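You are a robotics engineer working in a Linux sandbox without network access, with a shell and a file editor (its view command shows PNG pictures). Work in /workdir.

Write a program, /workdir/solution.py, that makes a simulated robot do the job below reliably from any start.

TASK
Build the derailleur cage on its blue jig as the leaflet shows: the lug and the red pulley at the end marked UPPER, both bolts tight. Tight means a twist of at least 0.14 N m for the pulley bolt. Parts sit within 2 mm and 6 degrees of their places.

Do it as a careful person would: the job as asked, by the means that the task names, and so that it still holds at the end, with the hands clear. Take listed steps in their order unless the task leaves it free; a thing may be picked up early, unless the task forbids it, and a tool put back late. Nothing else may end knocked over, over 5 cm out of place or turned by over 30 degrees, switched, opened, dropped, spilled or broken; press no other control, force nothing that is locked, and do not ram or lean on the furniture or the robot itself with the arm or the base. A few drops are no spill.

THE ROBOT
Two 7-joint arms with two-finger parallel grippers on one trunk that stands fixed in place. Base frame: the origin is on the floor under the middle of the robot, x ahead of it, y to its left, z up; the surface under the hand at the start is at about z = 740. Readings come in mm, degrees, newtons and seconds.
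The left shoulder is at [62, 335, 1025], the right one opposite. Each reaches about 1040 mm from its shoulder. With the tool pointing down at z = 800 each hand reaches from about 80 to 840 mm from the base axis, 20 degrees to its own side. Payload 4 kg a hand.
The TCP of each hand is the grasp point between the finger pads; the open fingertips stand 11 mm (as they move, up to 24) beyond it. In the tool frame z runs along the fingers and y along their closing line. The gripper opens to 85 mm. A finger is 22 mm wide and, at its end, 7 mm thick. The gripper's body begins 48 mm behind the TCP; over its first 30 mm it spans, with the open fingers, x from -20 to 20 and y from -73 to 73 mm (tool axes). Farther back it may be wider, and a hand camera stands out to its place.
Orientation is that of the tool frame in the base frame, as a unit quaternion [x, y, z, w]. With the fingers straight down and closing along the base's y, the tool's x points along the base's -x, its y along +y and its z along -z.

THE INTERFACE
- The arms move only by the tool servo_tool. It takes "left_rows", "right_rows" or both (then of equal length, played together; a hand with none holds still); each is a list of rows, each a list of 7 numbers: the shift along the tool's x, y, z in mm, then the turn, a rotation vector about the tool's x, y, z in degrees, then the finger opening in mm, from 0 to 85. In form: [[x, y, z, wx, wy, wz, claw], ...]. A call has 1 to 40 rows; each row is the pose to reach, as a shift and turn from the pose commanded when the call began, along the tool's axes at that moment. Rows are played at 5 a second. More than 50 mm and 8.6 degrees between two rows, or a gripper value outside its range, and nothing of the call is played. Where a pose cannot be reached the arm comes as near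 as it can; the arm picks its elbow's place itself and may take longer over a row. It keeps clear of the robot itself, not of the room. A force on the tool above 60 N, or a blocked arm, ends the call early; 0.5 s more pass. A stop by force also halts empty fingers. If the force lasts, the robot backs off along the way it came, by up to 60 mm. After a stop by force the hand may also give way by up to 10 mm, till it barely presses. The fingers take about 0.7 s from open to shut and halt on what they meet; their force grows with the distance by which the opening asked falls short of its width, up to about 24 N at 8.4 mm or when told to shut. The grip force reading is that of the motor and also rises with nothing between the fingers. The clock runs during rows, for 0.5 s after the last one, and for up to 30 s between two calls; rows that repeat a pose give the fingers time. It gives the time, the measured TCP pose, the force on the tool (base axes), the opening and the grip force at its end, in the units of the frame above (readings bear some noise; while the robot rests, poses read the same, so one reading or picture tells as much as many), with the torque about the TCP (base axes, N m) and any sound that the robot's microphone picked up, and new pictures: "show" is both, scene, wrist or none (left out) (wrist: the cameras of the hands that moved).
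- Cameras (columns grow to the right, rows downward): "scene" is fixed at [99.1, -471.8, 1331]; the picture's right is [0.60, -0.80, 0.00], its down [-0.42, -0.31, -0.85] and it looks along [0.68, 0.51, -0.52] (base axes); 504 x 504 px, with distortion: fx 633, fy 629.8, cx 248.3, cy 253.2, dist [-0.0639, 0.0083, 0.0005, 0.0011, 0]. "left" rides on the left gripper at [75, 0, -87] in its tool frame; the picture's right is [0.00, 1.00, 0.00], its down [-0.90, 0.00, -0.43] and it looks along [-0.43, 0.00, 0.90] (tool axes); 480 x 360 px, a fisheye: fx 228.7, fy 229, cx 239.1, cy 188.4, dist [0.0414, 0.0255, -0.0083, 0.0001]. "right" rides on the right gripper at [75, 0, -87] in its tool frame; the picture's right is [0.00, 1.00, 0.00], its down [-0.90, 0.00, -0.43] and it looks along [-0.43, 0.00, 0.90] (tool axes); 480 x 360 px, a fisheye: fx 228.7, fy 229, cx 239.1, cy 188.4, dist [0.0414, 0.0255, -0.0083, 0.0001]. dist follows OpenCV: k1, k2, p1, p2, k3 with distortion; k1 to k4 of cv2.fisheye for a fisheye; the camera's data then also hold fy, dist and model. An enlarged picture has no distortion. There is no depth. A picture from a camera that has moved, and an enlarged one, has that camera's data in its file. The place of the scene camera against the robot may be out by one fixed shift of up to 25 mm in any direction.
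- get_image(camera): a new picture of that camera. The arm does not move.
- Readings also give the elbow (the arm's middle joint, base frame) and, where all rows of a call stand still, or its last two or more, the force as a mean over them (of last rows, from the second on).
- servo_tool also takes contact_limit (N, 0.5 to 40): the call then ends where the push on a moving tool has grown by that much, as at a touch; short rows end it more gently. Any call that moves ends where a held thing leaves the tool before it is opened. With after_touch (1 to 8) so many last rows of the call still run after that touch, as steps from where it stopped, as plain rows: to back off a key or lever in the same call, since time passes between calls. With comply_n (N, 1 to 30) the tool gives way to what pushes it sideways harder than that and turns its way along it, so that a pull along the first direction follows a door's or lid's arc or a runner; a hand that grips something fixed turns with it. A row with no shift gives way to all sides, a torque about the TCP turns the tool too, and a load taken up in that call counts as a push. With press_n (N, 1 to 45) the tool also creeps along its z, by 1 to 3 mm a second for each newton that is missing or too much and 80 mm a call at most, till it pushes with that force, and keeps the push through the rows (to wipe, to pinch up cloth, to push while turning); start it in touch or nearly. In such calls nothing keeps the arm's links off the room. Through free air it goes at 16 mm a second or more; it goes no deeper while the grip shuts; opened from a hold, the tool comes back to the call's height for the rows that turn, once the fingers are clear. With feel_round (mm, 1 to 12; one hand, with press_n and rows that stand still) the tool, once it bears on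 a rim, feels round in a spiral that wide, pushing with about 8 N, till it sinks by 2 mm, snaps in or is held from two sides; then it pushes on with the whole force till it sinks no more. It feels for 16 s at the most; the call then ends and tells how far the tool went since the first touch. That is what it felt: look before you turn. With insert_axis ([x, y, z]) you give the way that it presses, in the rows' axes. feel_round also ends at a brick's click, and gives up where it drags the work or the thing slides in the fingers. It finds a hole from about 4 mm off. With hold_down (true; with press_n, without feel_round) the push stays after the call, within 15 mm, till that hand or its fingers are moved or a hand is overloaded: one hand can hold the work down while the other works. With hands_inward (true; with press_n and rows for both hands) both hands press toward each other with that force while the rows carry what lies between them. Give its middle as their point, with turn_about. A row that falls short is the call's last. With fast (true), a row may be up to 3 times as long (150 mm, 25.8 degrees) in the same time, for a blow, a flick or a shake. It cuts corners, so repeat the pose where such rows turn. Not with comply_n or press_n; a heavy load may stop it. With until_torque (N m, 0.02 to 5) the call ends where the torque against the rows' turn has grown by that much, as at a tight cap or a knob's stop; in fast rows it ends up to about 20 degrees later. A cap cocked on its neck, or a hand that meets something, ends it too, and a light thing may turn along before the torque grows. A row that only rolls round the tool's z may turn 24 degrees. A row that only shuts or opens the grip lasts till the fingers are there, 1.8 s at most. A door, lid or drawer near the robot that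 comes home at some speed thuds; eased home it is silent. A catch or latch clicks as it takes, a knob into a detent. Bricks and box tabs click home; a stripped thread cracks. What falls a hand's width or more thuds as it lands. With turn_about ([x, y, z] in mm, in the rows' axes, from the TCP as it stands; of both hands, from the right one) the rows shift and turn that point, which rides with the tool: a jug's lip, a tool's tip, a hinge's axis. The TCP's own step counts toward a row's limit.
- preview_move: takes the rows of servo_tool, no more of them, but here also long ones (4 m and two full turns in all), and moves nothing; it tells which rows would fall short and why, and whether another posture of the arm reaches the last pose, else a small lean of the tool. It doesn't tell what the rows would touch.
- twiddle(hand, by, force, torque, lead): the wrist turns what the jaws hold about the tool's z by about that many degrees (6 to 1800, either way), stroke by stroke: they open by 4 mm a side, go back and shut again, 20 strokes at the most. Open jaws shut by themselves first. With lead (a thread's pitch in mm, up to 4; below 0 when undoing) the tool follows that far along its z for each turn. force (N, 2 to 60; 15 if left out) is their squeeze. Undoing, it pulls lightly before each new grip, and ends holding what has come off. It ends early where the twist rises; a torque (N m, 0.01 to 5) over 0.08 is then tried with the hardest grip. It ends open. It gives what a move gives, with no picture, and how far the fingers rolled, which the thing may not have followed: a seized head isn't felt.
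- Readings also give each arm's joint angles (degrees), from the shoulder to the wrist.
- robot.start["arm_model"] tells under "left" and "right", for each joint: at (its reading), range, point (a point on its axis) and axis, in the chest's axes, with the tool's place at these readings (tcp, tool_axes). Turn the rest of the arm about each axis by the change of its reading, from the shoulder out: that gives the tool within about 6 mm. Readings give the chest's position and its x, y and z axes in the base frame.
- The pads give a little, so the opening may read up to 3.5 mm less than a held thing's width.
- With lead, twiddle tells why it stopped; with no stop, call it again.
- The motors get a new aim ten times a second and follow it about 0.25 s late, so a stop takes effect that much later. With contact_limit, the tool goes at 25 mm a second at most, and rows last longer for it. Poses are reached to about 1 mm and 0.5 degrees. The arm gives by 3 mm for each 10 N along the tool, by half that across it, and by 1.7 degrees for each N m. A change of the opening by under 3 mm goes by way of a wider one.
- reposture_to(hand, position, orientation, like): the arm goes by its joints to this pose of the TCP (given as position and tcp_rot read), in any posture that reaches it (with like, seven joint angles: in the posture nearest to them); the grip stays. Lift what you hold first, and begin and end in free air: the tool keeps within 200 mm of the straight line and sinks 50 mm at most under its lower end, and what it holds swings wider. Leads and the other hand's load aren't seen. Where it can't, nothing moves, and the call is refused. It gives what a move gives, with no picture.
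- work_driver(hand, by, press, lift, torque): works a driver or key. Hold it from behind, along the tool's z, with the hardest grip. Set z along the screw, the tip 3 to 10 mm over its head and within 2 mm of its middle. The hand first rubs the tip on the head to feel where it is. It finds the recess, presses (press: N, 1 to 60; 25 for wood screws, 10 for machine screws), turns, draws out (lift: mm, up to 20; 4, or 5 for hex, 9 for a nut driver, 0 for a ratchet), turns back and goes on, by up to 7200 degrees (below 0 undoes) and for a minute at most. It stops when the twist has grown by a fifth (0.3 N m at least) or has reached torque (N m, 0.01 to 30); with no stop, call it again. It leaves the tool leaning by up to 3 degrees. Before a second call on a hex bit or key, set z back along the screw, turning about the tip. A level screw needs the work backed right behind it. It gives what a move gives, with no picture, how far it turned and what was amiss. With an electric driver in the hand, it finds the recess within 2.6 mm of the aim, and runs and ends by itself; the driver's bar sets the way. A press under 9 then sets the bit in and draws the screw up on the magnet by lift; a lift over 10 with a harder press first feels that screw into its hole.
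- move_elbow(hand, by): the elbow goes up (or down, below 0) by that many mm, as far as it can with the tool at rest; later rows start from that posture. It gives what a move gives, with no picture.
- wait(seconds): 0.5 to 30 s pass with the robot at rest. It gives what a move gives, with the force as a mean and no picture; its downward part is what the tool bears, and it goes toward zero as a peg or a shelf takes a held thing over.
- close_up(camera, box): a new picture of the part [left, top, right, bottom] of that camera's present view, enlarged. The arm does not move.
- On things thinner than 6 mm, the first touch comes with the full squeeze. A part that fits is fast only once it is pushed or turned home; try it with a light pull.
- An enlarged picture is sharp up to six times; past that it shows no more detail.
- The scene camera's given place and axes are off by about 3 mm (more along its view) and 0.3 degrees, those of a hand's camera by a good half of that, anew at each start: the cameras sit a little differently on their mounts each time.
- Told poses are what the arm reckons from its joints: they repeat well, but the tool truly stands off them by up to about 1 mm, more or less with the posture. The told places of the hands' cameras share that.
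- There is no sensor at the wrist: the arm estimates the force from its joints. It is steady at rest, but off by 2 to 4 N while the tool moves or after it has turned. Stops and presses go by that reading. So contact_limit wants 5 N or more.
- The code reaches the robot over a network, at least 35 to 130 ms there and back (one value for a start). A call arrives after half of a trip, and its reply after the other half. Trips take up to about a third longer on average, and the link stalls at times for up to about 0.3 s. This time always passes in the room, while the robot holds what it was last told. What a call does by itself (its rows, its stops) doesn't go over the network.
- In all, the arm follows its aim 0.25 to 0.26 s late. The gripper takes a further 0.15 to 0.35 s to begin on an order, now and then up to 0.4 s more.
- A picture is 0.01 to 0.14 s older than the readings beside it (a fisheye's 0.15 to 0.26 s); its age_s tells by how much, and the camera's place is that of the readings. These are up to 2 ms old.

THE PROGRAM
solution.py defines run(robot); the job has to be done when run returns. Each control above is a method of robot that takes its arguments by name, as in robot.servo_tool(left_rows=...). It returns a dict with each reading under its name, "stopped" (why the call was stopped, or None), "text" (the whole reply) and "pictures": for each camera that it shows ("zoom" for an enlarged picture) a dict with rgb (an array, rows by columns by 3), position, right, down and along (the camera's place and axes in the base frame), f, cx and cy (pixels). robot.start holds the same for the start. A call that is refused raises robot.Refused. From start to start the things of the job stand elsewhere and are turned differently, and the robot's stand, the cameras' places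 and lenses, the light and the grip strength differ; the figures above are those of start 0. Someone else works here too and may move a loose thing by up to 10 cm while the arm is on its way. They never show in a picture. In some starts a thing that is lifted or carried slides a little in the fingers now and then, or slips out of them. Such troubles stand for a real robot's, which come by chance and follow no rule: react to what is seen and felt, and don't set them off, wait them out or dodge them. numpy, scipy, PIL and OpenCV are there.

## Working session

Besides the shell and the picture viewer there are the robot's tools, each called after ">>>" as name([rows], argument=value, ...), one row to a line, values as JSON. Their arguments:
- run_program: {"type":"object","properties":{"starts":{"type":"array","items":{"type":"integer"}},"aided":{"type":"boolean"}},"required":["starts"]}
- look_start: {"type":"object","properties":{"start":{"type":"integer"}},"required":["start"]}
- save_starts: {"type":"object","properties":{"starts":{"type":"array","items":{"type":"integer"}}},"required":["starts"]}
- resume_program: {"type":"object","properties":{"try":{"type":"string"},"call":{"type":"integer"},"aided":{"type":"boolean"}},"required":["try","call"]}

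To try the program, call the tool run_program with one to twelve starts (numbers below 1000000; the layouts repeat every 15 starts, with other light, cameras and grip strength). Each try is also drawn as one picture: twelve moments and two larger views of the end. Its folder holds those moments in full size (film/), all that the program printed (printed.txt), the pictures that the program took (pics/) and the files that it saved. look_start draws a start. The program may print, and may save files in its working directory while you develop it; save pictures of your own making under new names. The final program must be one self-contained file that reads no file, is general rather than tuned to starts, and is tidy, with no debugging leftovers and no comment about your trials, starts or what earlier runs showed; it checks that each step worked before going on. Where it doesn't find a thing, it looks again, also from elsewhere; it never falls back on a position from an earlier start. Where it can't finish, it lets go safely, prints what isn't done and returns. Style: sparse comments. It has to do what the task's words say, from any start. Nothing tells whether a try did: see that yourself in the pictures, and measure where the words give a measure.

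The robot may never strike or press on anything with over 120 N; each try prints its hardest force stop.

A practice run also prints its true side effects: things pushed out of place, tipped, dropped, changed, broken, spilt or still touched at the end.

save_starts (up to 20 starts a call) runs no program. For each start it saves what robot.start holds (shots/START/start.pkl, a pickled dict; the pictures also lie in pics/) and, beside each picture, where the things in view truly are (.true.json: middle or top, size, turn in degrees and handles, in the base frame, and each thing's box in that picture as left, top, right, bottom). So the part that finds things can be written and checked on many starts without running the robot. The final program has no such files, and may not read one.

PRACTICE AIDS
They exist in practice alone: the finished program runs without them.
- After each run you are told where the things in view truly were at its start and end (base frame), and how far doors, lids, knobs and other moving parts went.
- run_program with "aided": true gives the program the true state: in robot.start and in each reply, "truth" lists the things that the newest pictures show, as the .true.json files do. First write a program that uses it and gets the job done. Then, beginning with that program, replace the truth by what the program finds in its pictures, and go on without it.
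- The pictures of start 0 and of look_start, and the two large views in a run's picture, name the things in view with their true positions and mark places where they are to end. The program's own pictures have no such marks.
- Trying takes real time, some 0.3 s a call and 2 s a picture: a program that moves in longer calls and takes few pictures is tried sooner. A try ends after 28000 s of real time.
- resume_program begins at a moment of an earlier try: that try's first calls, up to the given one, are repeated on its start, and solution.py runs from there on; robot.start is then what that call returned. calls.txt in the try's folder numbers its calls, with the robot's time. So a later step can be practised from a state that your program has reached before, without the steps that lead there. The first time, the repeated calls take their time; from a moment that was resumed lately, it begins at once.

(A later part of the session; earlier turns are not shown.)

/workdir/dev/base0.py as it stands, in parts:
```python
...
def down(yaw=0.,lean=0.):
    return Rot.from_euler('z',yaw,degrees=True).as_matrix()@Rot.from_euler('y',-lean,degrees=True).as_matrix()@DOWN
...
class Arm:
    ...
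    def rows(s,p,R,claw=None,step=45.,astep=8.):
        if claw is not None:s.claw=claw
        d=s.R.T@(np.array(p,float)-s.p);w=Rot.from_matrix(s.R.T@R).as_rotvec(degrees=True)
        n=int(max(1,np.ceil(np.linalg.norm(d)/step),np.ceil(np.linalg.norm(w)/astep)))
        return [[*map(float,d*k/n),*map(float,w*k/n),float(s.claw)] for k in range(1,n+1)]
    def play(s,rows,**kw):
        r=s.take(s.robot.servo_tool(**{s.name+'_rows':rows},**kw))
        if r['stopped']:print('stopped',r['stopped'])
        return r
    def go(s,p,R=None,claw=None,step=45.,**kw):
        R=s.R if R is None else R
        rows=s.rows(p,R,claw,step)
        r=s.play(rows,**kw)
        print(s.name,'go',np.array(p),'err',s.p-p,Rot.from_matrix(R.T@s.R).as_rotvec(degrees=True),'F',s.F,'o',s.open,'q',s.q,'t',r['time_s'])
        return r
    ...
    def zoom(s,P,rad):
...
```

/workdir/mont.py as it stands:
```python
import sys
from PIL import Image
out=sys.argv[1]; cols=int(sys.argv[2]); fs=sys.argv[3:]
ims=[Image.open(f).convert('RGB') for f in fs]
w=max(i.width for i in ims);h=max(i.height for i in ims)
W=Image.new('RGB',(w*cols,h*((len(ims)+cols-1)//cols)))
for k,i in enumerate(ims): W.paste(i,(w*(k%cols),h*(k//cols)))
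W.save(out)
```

>>> run_program(starts=[10], aided=true)

```text
start 10: the program ran to its end; ended at 112 s after 85 calls; force stops 0; side effects: none; picture: runs/004_start10/film.png
truly, at the start (base frame, mm): outer cage plate middle [601.0, 314.0, 767.0], turned -90.0 degrees; inner cage plate middle [698.0, 314.0, 761.0], turned -87.0 degrees; upper pulley middle [658.0, -15.0, 762.0], turned -90.0 degrees; pulley bush middle [610.0, -15.0, 762.0], turned -90.0 degrees; dust shield middle [576.0, 2.0, 761.0], turned -90.0 degrees; dust shield middle [576.0, -74.0, 761.0], turned -90.0 degrees; lower pulley middle [658.0, -93.0, 762.0], turned -90.0 degrees; pulley bush middle [610.0, -95.0, 762.0], turned -90.0 degrees; dust shield middle [576.0, -36.0, 761.0], turned -90.0 degrees; dust shield middle [576.0, -112.0, 761.0], turned -89.0 degrees; pulley bolt middle [740.0, 66.0, 747.0], turned -81.0 degrees; pulley bolt middle [759.0, -34.0, 747.0], turned -26.0 degrees; nineteen tooth sprocket middle [578.0, -256.0, 788.0], turned 90.0 degrees; hex driver middle [718.0, -103.0, 815.0], turned -90.0 degrees; seventeen tooth sprocket middle [633.0, -256.0, 784.0], turned 90.0 degrees; twenty-five tooth sprocket middle [687.0, -257.0, 801.0], turned 90.0 degrees
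truly, at the end (base frame, mm): outer cage plate middle [601.0, 314.0, 767.0], turned -90.0 degrees; inner cage plate middle [698.0, 314.0, 761.0], turned -87.0 degrees; upper pulley middle [658.0, -15.0, 762.0], turned -90.0 degrees; pulley bush middle [610.0, -15.0, 762.0], turned -90.0 degrees; dust shield middle [576.0, 2.0, 761.0], turned -90.0 degrees; dust shield middle [576.0, -74.0, 761.0], turned -90.0 degrees; lower pulley middle [658.0, -93.0, 762.0], turned -90.0 degrees; pulley bush middle [610.0, -95.0, 762.0], turned -90.0 degrees; dust shield middle [576.0, -36.0, 761.0], turned -90.0 degrees; dust shield middle [576.0, -112.0, 761.0], turned -89.0 degrees; pulley bolt middle [740.0, 66.0, 747.0], turned -81.0 degrees; pulley bolt middle [759.0, -34.0, 747.0], turned -26.0 degrees; nineteen tooth sprocket middle [578.0, -256.0, 788.0], turned 90.0 degrees; hex driver middle [718.0, -103.0, 815.0], turned -90.0 degrees; seventeen tooth sprocket middle [633.0, -256.0, 784.0], turned 90.0 degrees; twenty-five tooth sprocket middle [687.0, -257.0, 801.0], turned 90.0 degrees
t 75.7
right go [470 -40 768] err [ 0.2 -0.2 -0.5] [0.11 0.11 0.23] F [-1.5  0.9 -1.9] o 10.1 q [15.5, 51.2, -33.0, 93.5, 35.8, 46.4, 115.6] t 76.4
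stopped stopped in row 10 (right hand): the force on the tool changed by as much as was asked; the commanded pose now lies on the row's line, as far along as the tool got
10 [470.2 -40.3 764.7] [-0.4  0.9  1.2]
right go [470.2 -40.3 784.7] err [0.2 0.2 0.1] [-0.11 -0.11  0.11] F [0.8 1.6 3.1] o 10.1 q [14.9, 49.5, -34.1, 93.2, 34.9, 48.3, 116.2] t 79.8
right go [470 -40 780] err [ 0.3  0.3 -0.9] [ 0.11  0.   -0.23] F [-2.7 -0.5  2.2] o 60.5 q [15.1, 50.1, -33.9, 93.3, 35.4, 47.8, 116.4] t 81.4
right go [470 -40 768] err [-0.4 -0.4  1.2] [ 0.   -0.11  0.34] F [0.8 1.5 1. ] o 60.5 q [15.5, 50.9, -33.1, 93.8, 36.0, 46.3, 115.3] t 82.1
stopped stopped in row 24 (right hand): the force on the tool changed by as much as was asked; the commanded pose now lies on the row's line, as far along as the tool got
60 [469.4 -40.6 759.3] [-2.6 -0.2 -0.8]
right go [469.4 -40.6 779.3] err [-0.2 -0.2  0.1] [0. 0. 0.] F [ 1.9 -0.5 -2. ] o 60.5 q [15.0, 49.9, -33.8, 93.7, 35.5, 47.4, 115.7] t 88.2
right go [470 -40 780] err [0.1 0.5 0.1] [ 0.    0.23 -0.34] F [-0.7 -0.6  0.3] o 85.0 q [14.8, 50.2, -34.2, 93.0, 35.2, 48.1, 116.6] t 89.5
right go [470 -40 768] err [ 0.4 -0.2  0. ] [-0.11  0.23  0.23] F [ 0.1 -1.3  0.1] o 85.0 q [15.2, 51.2, -33.4, 93.5, 35.9, 46.5, 115.6] t 90.2
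stopped stopped in row 38 (right hand): the force on the tool changed by as much as was asked; the commanded pose now lies on the row's line, as far along as the tool got
85 [470.4 -40.4 751.2] [-2.2  0.4  1. ]
right go [470.4 -40.4 771.2] err [-0.3  0.2  0. ] [-0.11 -0.11 -0.11] F [-1.2  0.4 -0.8] o 85.0 q [15.0, 50.9, -33.7, 93.5, 35.9, 46.9, 115.6] t 99.1
right go [470 -60 850] err [0.1 0.3 0.1] [ 0.   -0.34 -0.11] F [-0.6 -1.6 -1.9] o 29.7 q [10.1, 42.9, -38.7, 93.0, 31.5, 55.1, 120.5] t 100.2
left go [470 190 870] err [0.2 0.4 0.3] [-0.23  0.   -0.23] F [-3.8  2.  -1.5] o 85.0 q [16.7, 28.9, -2.5, 104.0, 1.5, 47.1, -20.1] t 103.3
left go [470 190 870] err [-0.5 -0.6 -0.4] [-0.08  0.24  0.16] F [-1.1  1.3 -0.1] o 85.0 q [34.2, 29.6, 21.9, 104.8, -14.1, 48.2, -95.3] t 106.3
left go [470  80 850] err [0.6 0.7 0. ] [ 0.05  0.41 -0.1 ] F [-0.1  2.8 -1.2] o 85.0 q [1.4, 37.8, -8.1, 112.1, -58.7, 41.2, -48.4] t 108.1
right go [470 -60 850] err [ 0.3 -0.3  0. ] [-0.32 -0.32  2.75] F [-0.5  3.1  1. ] o 29.7 q [0.9, 93.0, -117.5, 92.1, 91.9, 117.2, 175.3] t 111.7
```

```bash
cd /workdir; d=$(ls -d runs/* | tail -1); ls $d; cut -c1-200 $d/printed.txt; python3 mont.py pics/a.png 4 $d/pics/*zoom*.png
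```

```text
calls.txt
film
film.png
log.pkl
pics
printed.txt
solution.py
right go [470 -40 850] err [-0.3  0.2 -0.1] [ 0.   -0.11 -0.11] F [ 1.1  1.3 -0.8] o 85.0 q [14.1, 43.3, -35.5, 90.3, 28.8, 55.8, 121.3] t 1.6
left go [470 150 870] err [ 0.   0.1 -0.2] [ 0.08 -0.08 -0.16] F [-0.4  0.5  1.2] o 85.0 q [5.4, 33.5, -27.3, 100.6, 19.4, 50.6, 48.5] t 4.5
left go [470 190 840] err [ 0.2 -0.5  0. ] [ 0.16 -0.   -0.  ] F [-0.6  0.2  1. ] o 85.0 q [0.9, 34.9, -26.2, 105.3, 21.2, 44.5, 51.7] t 5.5
right go [470 -40 850] err [-0.1  0.  -0.4] [-0.11 -0.11 -0.11] F [-0.4  0.  -1.8] o 85.0 q [14.0, 43.3, -35.6, 90.4, 28.8, 55.6, 121.4] t 6.2
1.100816011428833 0.661668062210083 [395.2 -40.2 936.8] [ -0.22 100.     0.22] [ 43.11   0.29 -90.23]
right go [470 -40 850] err [ 1.  -0.1  0.7] [-0.11 -0.11  0.34] F [-0.1  0.  -1. ] o 60.5 q [14.0, 43.2, -35.5, 90.2, 28.7, 55.8, 121.2] t 8.7
0.8714890480041504 0.5973052978515625 [396.3 -39.6 937.5] [  0.67 100.     0.18] [ 43.12  -0.13 -90.22]
right go [470 -40 850] err [-0.3 -0.5 -0.1] [ 0.11  0.46 -0.11] F [-0.5  0.1 -1.1] o 40.2 q [14.0, 43.6, -35.6, 89.8, 28.5, 56.5, 121.7] t 11.1
1.0921227931976318 0.610377311706543 [395.8 -40.2 937.5] [ -0.16 100.    -0.29] [ 42.29  -0.19 -90.61]
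right go [470 -40 850] err [-0.3  0.4 -0.3] [ 0.23  0.   -0.11] F [-0.2  0.7 -2.5] o 20.3 q [14.3, 43.4, -35.4, 90.1, 28.9, 56.0, 121.2] t 13.4
0.9175269603729248 0.6478371620178223 [395.3 -39.5 936.5] [ -0.17 100.    -0.43] [ 43.04  -0.31 -90.26]
right go [470 -40 850] err [-0.3  0.3 -0.2] [-0.34 -0.11 -0.11] F [ 1.2  1.2 -1.9] o 8.4 q [13.9, 43.2, -35.6, 90.5, 28.8, 55.4, 121.4] t 15.8
0.9673235416412354 0.8641846179962158 [395.2 -40.1 936.4] [ -0.15 100.     0.47] [ 43.16   0.49 -90.2 ]
right go [470 -40 850] err [ 0.3 -0.3  0. ] [0.23 0.   0.34] F [-0.9 -0.2  0.2] o 0.0 q [14.3, 43.3, -35.3, 90.1, 28.8, 56.0, 120.9] t 18.2
0.9386093616485596 0.6373107433319092 [395.9 -39.3 936.9] [  0.71 100.    -0.39] [ 43.07  -0.66 -90.25]
right go [470 -40 775] err [-0.3  0.1  0.1] [ 0.11 -0.11 -0.11] F [ 1.4 -1.5 -3.5] o 30.1 q [16.4, 49.8, -31.5, 93.6, 33.7, 46.4, 117.4] t 20.8
right go [470 -40 770] err [0.2 0.  0. ] [ 0.11 -0.11  0.  ] F [ 0.4  0.6 -1.7] o 30.1 q [16.6, 50.3, -31.2, 93.6, 34.0, 45.9, 117.2] t 21.6
stopped stopped in row 18 (right hand): the force on the tool changed by as much as was asked; the commanded pose now lies on the row's line, as far along as the tool got
time_s: 25.7
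left_position: [470.2, 189.5, 840.0]
left_tcp_rot: [-0.707, 0.707, -0.001, 0.002]
left_contact_force: [-0.4, 0.4, 0.9]
left_ft_torque: [-0.35, -0.23, -0.22]
left_opening: 85.0
left_grasp_force: 0.0
left_joint angles: [1.0, 34.9, -26.1, 105.3, 21.2, 44.5, 51.6]
left_elbow: [298.1, 331.9, 1372.2]
right_position: [470.5, -40.8, 763.9]
right_tcp_rot: [0.0, 1.0, -0.001, 0.001]
right_contact_force: [1.2, -1.0, 0.0]
right_ft_torque: [0.02, 0.16, 0.03]
right_opening: 30.1
right_grasp_force: 0.0
right_joint angles: [16.6, 50.9, -30.9, 93.8, 34.4, 45.1, 117.0]
right_elbow: [372.9, -243.0, 1292.9]
right joints allow a turn about the tool's z of: [360.0, -80.0]
chest position: [0.2, -0.2, 1024.8]
chest axes: [[1.0, 0.0, 0.0], [0.0, 1.0, 0.0], [0.0, 0.0, 1.0]]
stopped in row 18 (right hand): the force on the tool changed by as much as was asked; the commanded pose now lies on the row's line, as far along as the tool got
[470.6 -40.7 763.9] [ 0.8 -0.7  0.3] [-0.02  0.13  0.  ]
[470.6 -40.7 763.9] [ 1.  -0.4  0.1] [-0.06  0.18 -0.01]
[470.6 -40.7 763.9] [ 0.9 -0.6  0.1] [-0.04  0.16 -0.02]
[470.6 -40.7 763.9] [ 0.7 -0.5  0.4] [-0.03  0.16 -0.02]
[470.7 -40.6 764.8] [-0.1 -0.5 -0.5] [ 0.02  0.01 -0.01]
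[470.7 -40.6 764.7] [ 0.2 -0.3  0.1] [-0.04  0.02 -0.03]
[470.6 -40.7 766. ] [ 0.  -0.9 -0.7] [-0.03  0.04 -0.02]
[470.6 -40.7 765.9] [-0.6 -0.9  0. ] [ 0.   -0.04  0.04]
[470.8 -40.4 765.1] [-0.2 -2.1  0.1] [ 0.15 -0.01 -0.05]
[470.9 -40.3 763.8] [ 1.1 -2.2 -0.2] [ 0.32  0.17 -0.09]
[470.8 -40.3 763.9] [ 0.4 -2.1 -0.2] [ 0.3   0.09 -0.03]
[470.9 -40.3 763.8] [ 0.2 -1.7  2.8] [0.14 0.1  0.08]
[470.9 -40.3 763.8] [ 0.2 -1.3  3.2] [0.09 0.08 0.07]
[470.9 -40.3 763.8] [ 0.6 -1.1  3.4] [0.06 0.14 0.07]
[470.9 -40.3 763.8] [ 0.  -2.1  5.9] [0.11 0.13 0.1 ]
right go [470 -40 780] err [-0.8  0.5 -1.4] [-0.31  0.07 -0.19] F [-0.1 -1.1  1.1] o 30.1 q [10.8, 65.2, -39.5, 66.7, 20.7, 77.9, 134.8] t 44.2
right go [470 -40 772] err [ 0.3 -0.4 -0.7] [0.09 0.18 0.14] F [ 1.2 -0.3  0.8] o 30.1 q [11.2, 66.0, -39.0, 66.1, 21.0, 78.0, 134.8] t 45.0
stopped stopped in row 15 (right hand): the force on the tool changed by as much as was asked; the commanded pose now lies on the row's line, as far along as the tool got
-25 [470.3 -40.2 766.3] [-1.4 -0.1  0.8]
[470.3 -40.2 766.3] [-1.1 -0.3  0.3] [-0.01 -0.07  0.12]
right go [470.3 -40.2 776.3] err [ 0.  -0.3  0.1] [0. 0. 0.] F [-0.2 -0.3 -0.5] o 30.1 q [11.2, 65.5, -39.2, 66.2, 20.9, 78.3, 134.7] t 50.5
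right go [470 -40 780] err [ 0.4 -0.6  0.5] [ 0.23 -0.07  0.02] F [ 0.8 -1.1  0.1] o 30.1 q [11.9, 56.7, -37.2, 80.9, 26.4, 62.2, 127.5] t 51.4
right go [470 -40 772] err [-0.2  0.4 -0.9] [-0.33  0.06 -0.15] F [-0.8 -2.  -0.5] o 30.1 q [11.7, 57.5, -37.1, 81.5, 26.7, 60.7, 127.6] t 52.2
stopped stopped in row 18 (right hand): the force on the tool changed by as much as was asked; the commanded pose now lies on the row's line, as far along as the tool got
-12 [470.2 -39.4 766. ] [0.6 1.9 0.2]
[470.2 -39.3 766. ] [ 1.1  2.1 -0.2] [-0.23  0.08  0.18]
right go [470.2 -39.3 776. ] err [ 0.2 -0.4 -0.2] [0. 0. 0.] F [ 1.2 -0.6 -0.6] o 30.1 q [11.6, 57.0, -37.3, 81.3, 26.6, 61.2, 127.6] t 58.3
right go [470 -40 780] err [-0.1 -0.1 -0.2] [-0.09  0.07  0.24] F [-0.9  1.9 -0.4] o 30.1 q [25.3, 43.4, -21.9, 104.5, 44.9, 32.9, 101.4] t 59.8
right go [470 -40 772] err [-0.2  0.7  0.3] [-0.09  0.07  0.24] F [-0.3 -0.4  0.7] o 30.1 q [25.9, 44.2, -21.1, 104.6, 45.7, 31.9, 100.5] t 60.5
stopped stopped in row 18 (right hand): the force on the tool changed by as much as was asked; the commanded pose now lies on the row's line, as far along as the tool got
12 [469.5 -39.7 765.7] [0.2 2.1 1.6]
[469.7 -39.7 765.7] [-0.2  1.9  1.1] [-0.15  0.11 -0.08]
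right go [469.7 -39.7 775.7] err [ 0.1 -0.3  0.2] [ 0.44 -0.   -0.16] F [ 0.9  1.3 -0.2] o 30.1 q [25.9, 43.9, -21.4, 104.4, 45.5, 32.8, 100.7] t 66.6
right go [470 -40 780] err [ 0.4  0.7 -0.2] [-0.11  0.18  0.02] F [-0.9  0.7  0.8] o 30.1 q [51.0, 40.2, 7.4, 115.2, 61.3, 14.6, 75.4] t 67.7
right go [470 -40 772] err [-0.5 -0.1 -0.4] [-0.02 -0.41 -0.11] F [-0.5  1.6  0.1] o 30.1 q [54.2, 41.5, 11.4, 115.9, 63.8, 11.9, 71.7] t 68.5
stopped stopped in row 16 (right hand): the force on the tool changed by as much as was asked; the commanded pose now lies on the row's line, as far along as the tool got
25 [469.3 -40.  766.5] [ 0.  -0.6  0.2]
[469.5 -40.  766.5] [ 0.6 -0.5  0.2] [0.03 0.12 0.09]
right go [469.5 -40.  776.5] err [-0.3 -0.7  0.4] [ 0.   -0.14 -0.  ] F [-0.8  0.2  0. ] o 30.1 q [53.5, 40.7, 10.3, 116.0, 63.4, 12.9, 72.4] t 74.2
right go [470 -40 780] err [-0.1  0.6 -0.9] [-0.11  0.23 -0.34] F [-0.1 -0.3  0.6] o 10.1 q [14.8, 50.3, -34.1, 93.0, 35.0, 48.0, 116.9] t 75.7
right go [470 -40 768] err [ 0.2 -0.2 -0.5] [0.11 0.11 0.23] F [-1.5  0.9 -1.9] o 10.1 q [15.5, 51.2, -33.0, 93.5, 35.8, 46.4, 115.6] t 76.4
stopped stopped in row 10 (right hand): the force on the tool changed by as much as was asked; the commanded pose now lies on the row's line, as far along as the tool got
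10 [470.2 -40.3 764.7] [-0.4  0.9  1.2]
right go [470.2 -40.3 784.7] err [0.2 0.2 0.1] [-0.11 -0.11  0.11] F [0.8 1.6 3.1] o 10.1 q [14.9, 49.5, -34.1, 93.2, 34.9, 48.3, 116.2] t 79.8
right go [470 -40 780] err [ 0.3  0.3 -0.9] [ 0.11  0.   -0.23] F [-2.7 -0.5  2.2] o 60.5 q [15.1, 50.1, -33.9, 93.3, 35.4, 47.8, 116.4] t 81.4
right go [470 -40 768] err [-0.4 -0.4  1.2] [ 0.   -0.11  0.34] F [0.8 1.5 1. ] o 60.5 q [15.5, 50.9, -33.1, 93.8, 36.0, 46.3, 115.3] t 82.1
stopped stopped in row 24 (right hand): the force on the tool changed by as much as was asked; the commanded pose now lies on the row's line, as far along as the tool got
60 [469.4 -40.6 759.3] [-2.6 -0.2 -0.8]
right go [469.4 -40.6 779.3] err [-0.2 -0.2  0.1] [0. 0. 0.] F [ 1.9 -0.5 -2. ] o 60.5 q [15.0, 49.9, -33.8, 93.7, 35.5, 47.4, 115.7] t 88.2
right go [470 -40 780] err [0.1 0.5 0.1] [ 0.    0.23 -0.34] F [-0.7 -0.6  0.3] o 85.0 q [14.8, 50.2, -34.2, 93.0, 35.2, 48.1, 116.6] t 89.5
right go [470 -40 768] err [ 0.4 -0.2  0. ] [-0.11  0.23  0.23] F [ 0.1 -1.3  0.1] o 85.0 q [15.2, 51.2, -33.4, 93.5, 35.9, 46.5, 115.6] t 90.2
stopped stopped in row 38 (right hand): the force on the tool changed by as much as was asked; the commanded pose now lies on the row's line, as far along as the tool got
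85 [470.4 -40.4 751.2] [-2.2  0.4  1. ]
right go [470.4 -40.4 771.2] err [-0.3  0.2  0. ] [-0.11 -0.11 -0.11] F [-1.2  0.4 -0.8] o 85.0 q [15.0, 50.9, -33.7, 93.5, 35.9, 46.9, 115.6] t 99.1
right go [470 -60 850] err [0.1 0.3 0.1] [ 0.   -0.34 -0.11] F [-0.6 -1.6 -1.9] o 29.7 q [10.1, 42.9, -38.7, 93.0, 31.5, 55.1, 120.5] t 100.2
left go [470 190 870] err [0.2 0.4 0.3] [-0.23  0.   -0.23] F [-3.8  2.  -1.5] o 85.0 q [16.7, 28.9, -2.5, 104.0, 1.5, 47.1, -20.1] t 103.3
left go [470 190 870] err [-0.5 -0.6 -0.4] [-0.08  0.24  0.16] F [-1.1  1.3 -0.1] o 85.0 q [34.2, 29.6, 21.9, 104.8, -14.1, 48.2, -95.3] t 106.3
left go [470  80 850] err [0.6 0.7 0. ] [ 0.05  0.41 -0.1 ] F [-0.1  2.8 -1.2] o 85.0 q [1.4, 37.8, -8.1, 112.1, -58.7, 41.2, -48.4] t 108.1
right go [470 -60 850] err [ 0.3 -0.3  0. ] [-0.32 -0.32  2.75] F [-0.5  3.1  1. ] o 29.7 q [0.9, 93.0, -117.5, 92.1, 91.9, 117.2, 175.3] t 111.7
```

View /workdir/pics/a.png

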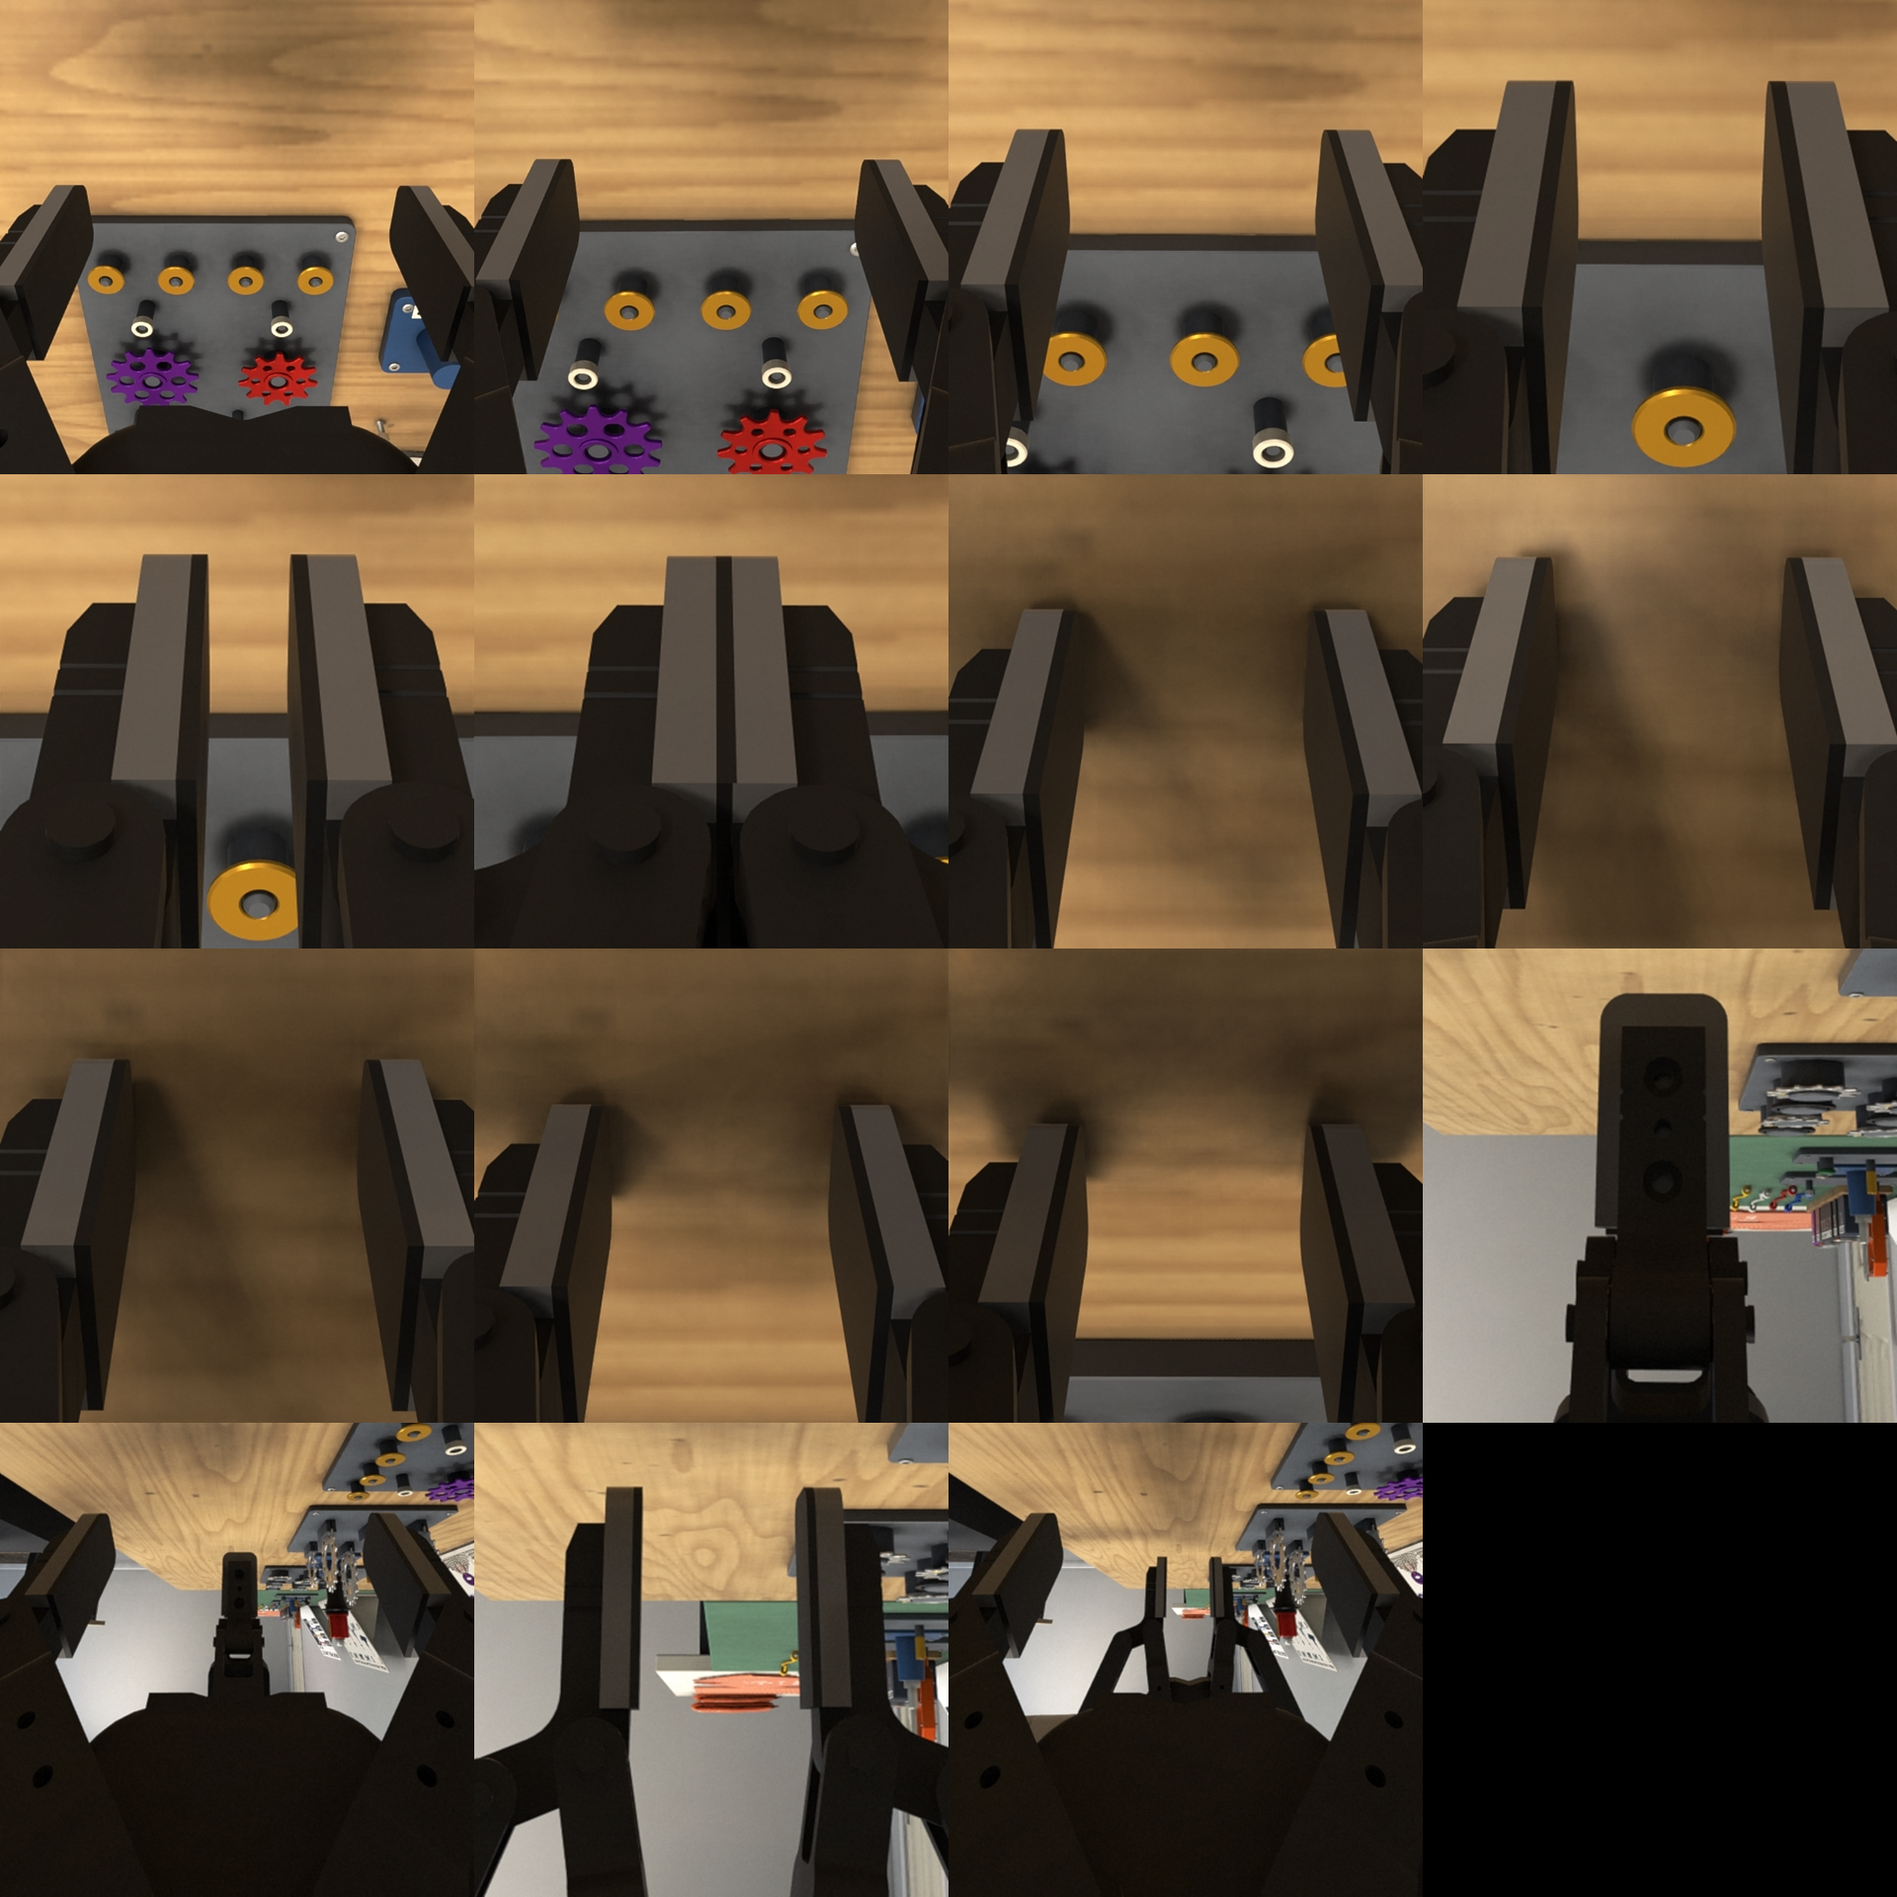

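```bash
cd /workdir; cat > dev/e1.py <<'E'
def run(robot):
    L=Arm(robot,'left');R=Arm(robot,'right')
    R.go([560,-120,900],down(-90));R.go([600,-60,830],down(-180,-10),claw=30)
    p0=R.p.copy();R0=R.R.copy();cum=np.zeros(3)
    def mv(tag,rows,**kw):
        nonlocal cum
        r=R.play(rows,**kw);cum=cum+rows[-1][:3]
        print(tag,'cmd',cum,'err',R0.T@(R.p-p0)-cum,Rot.from_matrix(R0.T@R.R).as_rotvec(degrees=True),R.q,r['time_s'])
    for k in range(3):mv('zero',[[0,0,0,0,0,0,30]])
    for c in (20,30):mv('claw',[[0,0,0,0,0,0,c]])
    for k in range(8):mv('x.2',[[.2,0,0,0,0,0,30]])
    for k in range(8):mv('y.2',[[0,.2,0,0,0,0,30]])
    for k in range(4):mv('updown',[[0,0,-3,0,0,0,30],[0,0,0,0,0,0,30]])
    for k in range(6):mv('updown x.2',[[0,0,-3,0,0,0,30],[0.2,0,0,0,0,0,30]])
    for k in range(6):mv('z2',[[0,0,2,0,0,0,30]])
    for k in range(6):mv('z1.2',[[0,0,1.2,0,0,0,30]])
    for k in range(4):mv('z5',[[0,0,-5,0,0,0,30]])
    for k in range(6):mv('z20',[[0,0,20*(-1)**(k+1),0,0,0,30]])
    for k in range(4):mv('z20h',[[0,0,20*(-1)**(k+1),0,0,0,30]]*4)
E
cat dev/base0.py dev/e1.py > solution.py
```

```text
(no output)
```

>>> run_program(starts=[10], aided=true)

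```text
start 10: the program ran to its end; ended at 55 s after 59 calls; force stops 0; side effects: none; picture: runs/005_start10/film.png
truly, at the start (base frame, mm): outer cage plate middle [601.0, 314.0, 767.0], turned -90.0 degrees; inner cage plate middle [698.0, 314.0, 761.0], turned -87.0 degrees; upper pulley middle [658.0, -15.0, 762.0], turned -90.0 degrees; pulley bush middle [610.0, -15.0, 762.0], turned -90.0 degrees; dust shield middle [576.0, 2.0, 761.0], turned -90.0 degrees; dust shield middle [576.0, -74.0, 761.0], turned -90.0 degrees; lower pulley middle [658.0, -93.0, 762.0], turned -90.0 degrees; pulley bush middle [610.0, -95.0, 762.0], turned -90.0 degrees; dust shield middle [576.0, -36.0, 761.0], turned -90.0 degrees; dust shield middle [576.0, -112.0, 761.0], turned -89.0 degrees; pulley bolt middle [740.0, 66.0, 747.0], turned -81.0 degrees; pulley bolt middle [759.0, -34.0, 747.0], turned -26.0 degrees; nineteen tooth sprocket middle [578.0, -256.0, 788.0], turned 90.0 degrees; hex driver middle [718.0, -103.0, 815.0], turned -90.0 degrees; seventeen tooth sprocket middle [633.0, -256.0, 784.0], turned 90.0 degrees; twenty-five tooth sprocket middle [687.0, -257.0, 801.0], turned 90.0 degrees
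truly, at the end (base frame, mm): outer cage plate middle [601.0, 314.0, 767.0], turned -90.0 degrees; inner cage plate middle [698.0, 314.0, 761.0], turned -87.0 degrees; upper pulley middle [658.0, -15.0, 762.0], turned -90.0 degrees; pulley bush middle [610.0, -15.0, 762.0], turned -90.0 degrees; dust shield middle [576.0, 2.0, 761.0], turned -90.0 degrees; dust shield middle [576.0, -74.0, 761.0], turned -90.0 degrees; lower pulley middle [658.0, -93.0, 762.0], turned -90.0 degrees; pulley bush middle [610.0, -95.0, 762.0], turned -90.0 degrees; dust shield middle [576.0, -36.0, 761.0], turned -90.0 degrees; dust shield middle [576.0, -112.0, 761.0], turned -89.0 degrees; pulley bolt middle [740.0, 66.0, 747.0], turned -81.0 degrees; pulley bolt middle [759.0, -34.0, 747.0], turned -26.0 degrees; hex driver middle [718.0, -103.0, 815.0], turned -90.0 degrees; nineteen tooth sprocket middle [578.0, -256.0, 788.0], turned 90.0 degrees; seventeen tooth sprocket middle [633.0, -256.0, 784.0], turned 90.0 degrees; twenty-five tooth sprocket middle [687.0, -257.0, 801.0], turned 90.0 degrees
, -24.9] 36.4
z2 cmd [ 2.8  1.6 12. ] err [0.25 0.35 0.71] [ 0.01 -0.   -0.11] [34.0, 47.1, 10.3, 80.0, -4.6, 44.4, -24.8] 37.2
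z1.2 cmd [ 2.8  1.6 13.2] err [-0.2   0.26  0.34] [ 0.01 -0.   -0.11] [34.0, 47.1, 10.3, 80.1, -4.6, 44.2, -24.8] 37.9
z1.2 cmd [ 2.8  1.6 14.4] err [-0.44  0.37  0.52] [ 0.01 -0.   -0.11] [34.0, 47.2, 10.3, 80.2, -4.6, 44.0, -24.8] 38.7
z1.2 cmd [ 2.8  1.6 15.6] err [-0.42  0.17  0.34] [ 0.01 -0.   -0.11] [34.0, 47.3, 10.2, 80.2, -4.6, 43.9, -24.8] 39.5
z1.2 cmd [ 2.8  1.6 16.8] err [-0.43  0.28  0.36] [ 0.01 -0.   -0.11] [34.0, 47.5, 10.2, 80.2, -4.6, 43.8, -24.8] 40.2
z1.2 cmd [ 2.8  1.6 18. ] err [-0.41  0.09  0.79] [ 0.01 -0.   -0.11] [34.0, 47.6, 10.2, 80.2, -4.6, 43.7, -24.8] 41.0
z1.2 cmd [ 2.8  1.6 19.2] err [-0.41  0.09  0.71] [ 0.01 -0.   -0.11] [34.0, 47.7, 10.2, 80.2, -4.6, 43.5, -24.8] 41.8
z5 cmd [ 2.8  1.6 14.2] err [-0.18  0.37  0.97] [ 0.01 -0.   -0.11] [34.0, 47.3, 10.2, 80.2, -4.6, 44.0, -24.8] 42.5
z5 cmd [2.8 1.6 9.2] err [-0.38  0.14  0.76] [ 0.01 -0.   -0.11] [34.1, 46.8, 10.3, 80.2, -4.5, 44.5, -24.9] 43.3
z5 cmd [2.8 1.6 4.2] err [-0.49 -0.09  0.05] [ 0.01 -0.   -0.11] [34.2, 46.2, 10.4, 80.2, -4.4, 45.1, -25.0] 44.0
z5 cmd [ 2.8  1.6 -0.8] err [ 0.1   0.08 -0.02] [ 0.01 -0.   -0.11] [34.3, 45.7, 10.4, 80.0, -4.3, 45.7, -25.0] 44.8
z20 cmd [  2.8   1.6 -20.8] err [0.24 0.07 0.71] [ 0.01 -0.   -0.11] [34.5, 43.9, 10.6, 79.7, -4.1, 47.8, -25.2] 45.6
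z20 cmd [ 2.8  1.6 -0.8] err [-0.37 -0.22  0.3 ] [ 0.01 -0.   -0.11] [34.3, 45.8, 10.3, 80.0, -4.3, 45.7, -25.1] 46.3
z20 cmd [  2.8   1.6 -20.8] err [-0.38  0.27  0.19] [ 0.01 -0.   -0.11] [34.6, 43.8, 10.5, 79.9, -4.0, 47.8, -25.3] 47.1
z20 cmd [ 2.8  1.6 -0.8] err [-0.33 -0.12  0.11] [ 0.01 -0.   -0.11] [34.2, 45.7, 10.3, 80.0, -4.2, 45.7, -25.1] 47.8
z20 cmd [  2.8   1.6 -20.8] err [-0.76  0.18  0.64] [ 0.01 -0.   -0.11] [34.5, 43.8, 10.5, 79.9, -4.0, 47.7, -25.3] 48.6
z20 cmd [ 2.8  1.6 -0.8] err [-0.2  -0.12 -0.07] [ 0.01 -0.   -0.11] [34.2, 45.7, 10.2, 80.0, -4.2, 45.7, -25.2] 49.4
z20h cmd [  2.8   1.6 -20.8] err [-0.4  -0.33  0.3 ] [ 0.01 -0.   -0.11] [34.5, 43.8, 10.4, 79.7, -3.9, 47.9, -25.4] 50.7
z20h cmd [ 2.8  1.6 -0.8] err [-0.39 -0.21  1.01] [ 0.01 -0.   -0.11] [34.2, 45.8, 10.2, 80.0, -4.1, 45.6, -25.2] 52.1
z20h cmd [  2.8   1.6 -20.8] err [-0.22  0.07  0.43] [ 0.01 -0.   -0.11] [34.4, 43.9, 10.3, 79.7, -3.8, 47.8, -25.4] 53.4
z20h cmd [ 2.8  1.6 -0.8] err [-0.09  0.18  0.45] [ 0.01 -0.   -0.11] [34.1, 45.8, 10.1, 80.0, -4.0, 45.7, -25.2] 54.8
```

```bash
cd /workdir; d=$(ls -d runs/* | tail -1); cut -c1-200 $d/printed.txt | head -48
```

```text
right go [ 560 -120  900] err [-0.3 -0.6 -0.2] [-0.08 -0.24  0.  ] F [-1.2 -3.1 -0.8] o 85.0 q [13.8, 39.8, -15.9, 78.3, 11.5, 63.4, 58.6] t 3.0
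right go [600 -60 830] err [0.5 0.5 0.9] [ 0.31 -0.02  0.37] F [-1.1 -0.4 -4.6] o 30.1 q [34.7, 45.7, 10.6, 80.4, -4.5, 45.4, -25.3] t 6.1
zero cmd [0. 0. 0.] err [ 0.04 -0.4   0.31] [ 0.01 -0.   -0.11] [34.7, 45.7, 10.6, 80.4, -4.5, 45.4, -25.2] 6.8
zero cmd [0. 0. 0.] err [ 0.06 -0.4   0.22] [ 0.01 -0.   -0.11] [34.7, 45.7, 10.6, 80.4, -4.5, 45.4, -25.2] 7.6
zero cmd [0. 0. 0.] err [ 0.06 -0.4   0.22] [ 0.01 -0.   -0.11] [34.7, 45.7, 10.6, 80.4, -4.5, 45.4, -25.2] 8.4
claw cmd [0. 0. 0.] err [ 0.06 -0.4   0.22] [ 0.01 -0.   -0.11] [34.7, 45.7, 10.6, 80.4, -4.5, 45.4, -25.2] 9.5
claw cmd [0. 0. 0.] err [ 0.06 -0.4   0.22] [ 0.01 -0.   -0.11] [34.7, 45.7, 10.6, 80.4, -4.5, 45.4, -25.2] 10.7
x.2 cmd [0.2 0.  0. ] err [-0.14 -0.4   0.22] [ 0.01 -0.   -0.11] [34.7, 45.7, 10.6, 80.4, -4.5, 45.4, -25.2] 11.5
x.2 cmd [0.4 0.  0. ] err [-0.34 -0.4   0.22] [ 0.01 -0.   -0.11] [34.7, 45.7, 10.6, 80.4, -4.5, 45.4, -25.2] 12.2
x.2 cmd [0.6 0.  0. ] err [-0.54 -0.4   0.22] [ 0.01 -0.   -0.11] [34.7, 45.7, 10.6, 80.4, -4.5, 45.4, -25.2] 13.0
x.2 cmd [0.8 0.  0. ] err [ 0.33 -0.3   0.51] [ 0.01 -0.   -0.11] [34.6, 45.8, 10.6, 80.2, -4.5, 45.5, -25.2] 13.8
x.2 cmd [1. 0. 0.] err [ 0.01 -0.4   0.59] [ 0.01 -0.   -0.11] [34.6, 45.8, 10.6, 80.2, -4.5, 45.5, -25.2] 14.5
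x.2 cmd [1.2 0.  0. ] err [-0.17 -0.4   0.49] [ 0.01 -0.   -0.11] [34.6, 45.8, 10.6, 80.2, -4.5, 45.5, -25.2] 15.3
x.2 cmd [1.4 0.  0. ] err [-0.37 -0.4   0.49] [ 0.01 -0.   -0.11] [34.6, 45.8, 10.6, 80.2, -4.5, 45.5, -25.2] 16.1
x.2 cmd [1.6 0.  0. ] err [-0.57 -0.4   0.49] [ 0.01 -0.   -0.11] [34.6, 45.8, 10.6, 80.2, -4.5, 45.5, -25.2] 16.9
y.2 cmd [1.6 0.2 0. ] err [-0.57 -0.6   0.49] [ 0.01 -0.   -0.11] [34.6, 45.8, 10.6, 80.2, -4.5, 45.5, -25.2] 17.7
y.2 cmd [1.6 0.4 0. ] err [-0.57 -0.8   0.49] [ 0.01 -0.   -0.11] [34.6, 45.8, 10.6, 80.2, -4.5, 45.5, -25.2] 18.4
y.2 cmd [1.6 0.6 0. ] err [0.24 0.29 0.52] [ 0.01 -0.   -0.11] [34.4, 45.8, 10.5, 80.1, -4.5, 45.5, -25.0] 19.2
y.2 cmd [1.6 0.8 0. ] err [0.11 0.09 0.7 ] [ 0.01 -0.   -0.11] [34.5, 45.8, 10.5, 80.1, -4.5, 45.5, -25.0] 20.0
y.2 cmd [1.6 1.  0. ] err [ 0.23 -0.11  0.62] [ 0.01 -0.   -0.11] [34.5, 45.8, 10.5, 80.1, -4.5, 45.5, -25.0] 20.7
y.2 cmd [1.6 1.2 0. ] err [ 0.23 -0.31  0.62] [ 0.01 -0.   -0.11] [34.5, 45.8, 10.5, 80.1, -4.5, 45.5, -25.0] 21.5
y.2 cmd [1.6 1.4 0. ] err [ 0.23 -0.51  0.62] [ 0.01 -0.   -0.11] [34.5, 45.8, 10.5, 80.1, -4.5, 45.5, -25.0] 22.2
y.2 cmd [1.6 1.6 0. ] err [0.04 0.39 0.58] [ 0.01 -0.   -0.11] [34.4, 45.8, 10.5, 80.3, -4.5, 45.4, -24.9] 23.0
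updown cmd [1.6 1.6 0. ] err [0.27 0.39 0.42] [ 0.01 -0.   -0.11] [34.4, 45.8, 10.5, 80.2, -4.5, 45.5, -24.9] 24.0
updown cmd [1.6 1.6 0. ] err [-0.6  -0.4   0.68] [ 0.01 -0.   -0.11] [34.5, 45.8, 10.5, 80.3, -4.5, 45.4, -25.0] 24.9
updown cmd [1.6 1.6 0. ] err [-0.03  0.19  0.37] [ 0.01 -0.   -0.11] [34.4, 45.8, 10.5, 80.2, -4.5, 45.5, -25.0] 25.9
updown cmd [1.6 1.6 0. ] err [-0.16  0.19  0.55] [ 0.01 -0.   -0.11] [34.4, 45.8, 10.5, 80.3, -4.5, 45.5, -25.0] 26.9
updown x.2 cmd [1.8 1.6 0. ] err [-0.25 -0.11  0.47] [ 0.01 -0.   -0.11] [34.4, 45.8, 10.5, 80.2, -4.5, 45.5, -25.0] 27.8
updown x.2 cmd [2.  1.6 0. ] err [-0.1  -0.01  0.22] [ 0.01 -0.   -0.11] [34.4, 45.8, 10.5, 80.1, -4.4, 45.6, -25.0] 28.8
updown x.2 cmd [2.2 1.6 0. ] err [-0.22  0.09  0.95] [ 0.01 -0.   -0.11] [34.3, 45.9, 10.5, 80.1, -4.4, 45.5, -25.0] 29.7
updown x.2 cmd [2.4 1.6 0. ] err [0.37 0.08 0.48] [ 0.01 -0.   -0.11] [34.3, 45.9, 10.5, 80.0, -4.4, 45.6, -25.0] 30.7
updown x.2 cmd [2.6 1.6 0. ] err [0.22 0.19 0.79] [ 0.01 -0.   -0.11] [34.3, 45.9, 10.5, 80.0, -4.4, 45.6, -25.0] 31.6
updown x.2 cmd [2.8 1.6 0. ] err [-0.1   0.19  0.87] [ 0.01 -0.   -0.11] [34.3, 45.9, 10.4, 80.0, -4.4, 45.6, -25.0] 32.6
z2 cmd [2.8 1.6 2. ] err [-0.5   0.    1.14] [ 0.01 -0.   -0.11] [34.3, 46.1, 10.4, 80.1, -4.4, 45.3, -25.0] 33.4
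z2 cmd [2.8 1.6 4. ] err [-0.36 -0.29  0.08] [ 0.01 -0.   -0.11] [34.3, 46.2, 10.4, 80.1, -4.5, 45.2, -25.0] 34.1
z2 cmd [2.8 1.6 6. ] err [ 0.22 -0.08  0.51] [ 0.01 -0.   -0.11] [34.2, 46.5, 10.4, 79.9, -4.5, 45.0, -24.9] 34.9
z2 cmd [2.8 1.6 8. ] err [-0.06 -0.07  0.7 ] [ 0.01 -0.   -0.11] [34.2, 46.6, 10.3, 80.1, -4.5, 44.8, -24.9] 35.6
z2 cmd [ 2.8  1.6 10. ] err [-0.59 -0.16  0.53] [ 0.01 -0.   -0.11] [34.1, 46.8, 10.3, 80.2, -4.5, 44.5, -24.9] 36.4
z2 cmd [ 2.8  1.6 12. ] err [0.25 0.35 0.71] [ 0.01 -0.   -0.11] [34.0, 47.1, 10.3, 80.0, -4.6, 44.4, -24.8] 37.2
z1.2 cmd [ 2.8  1.6 13.2] err [-0.2   0.26  0.34] [ 0.01 -0.   -0.11] [34.0, 47.1, 10.3, 80.1, -4.6, 44.2, -24.8] 37.9
z1.2 cmd [ 2.8  1.6 14.4] err [-0.44  0.37  0.52] [ 0.01 -0.   -0.11] [34.0, 47.2, 10.3, 80.2, -4.6, 44.0, -24.8] 38.7
z1.2 cmd [ 2.8  1.6 15.6] err [-0.42  0.17  0.34] [ 0.01 -0.   -0.11] [34.0, 47.3, 10.2, 80.2, -4.6, 43.9, -24.8] 39.5
z1.2 cmd [ 2.8  1.6 16.8] err [-0.43  0.28  0.36] [ 0.01 -0.   -0.11] [34.0, 47.5, 10.2, 80.2, -4.6, 43.8, -24.8] 40.2
z1.2 cmd [ 2.8  1.6 18. ] err [-0.41  0.09  0.79] [ 0.01 -0.   -0.11] [34.0, 47.6, 10.2, 80.2, -4.6, 43.7, -24.8] 41.0
z1.2 cmd [ 2.8  1.6 19.2] err [-0.41  0.09  0.71] [ 0.01 -0.   -0.11] [34.0, 47.7, 10.2, 80.2, -4.6, 43.5, -24.8] 41.8
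z5 cmd [ 2.8  1.6 14.2] err [-0.18  0.37  0.97] [ 0.01 -0.   -0.11] [34.0, 47.3, 10.2, 80.2, -4.6, 44.0, -24.8] 42.5
z5 cmd [2.8 1.6 9.2] err [-0.38  0.14  0.76] [ 0.01 -0.   -0.11] [34.1, 46.8, 10.3, 80.2, -4.5, 44.5, -24.9] 43.3
z5 cmd [2.8 1.6 4.2] err [-0.49 -0.09  0.05] [ 0.01 -0.   -0.11] [34.2, 46.2, 10.4, 80.2, -4.4, 45.1, -25.0] 44.0
```

```bash
cd /workdir; cat > dev/e1.py <<'E'
def run(robot):
    for n in ('left','right'):
        A=Arm(robot,n)
        A.play([[0,0,0,0,0,0,85]])
        for s in (-1,1):A.zoom(A.p+A.R@[0,s*47,-10],22)
E
cat dev/base0.py dev/e1.py > solution.py
```

```text
(no output)
```

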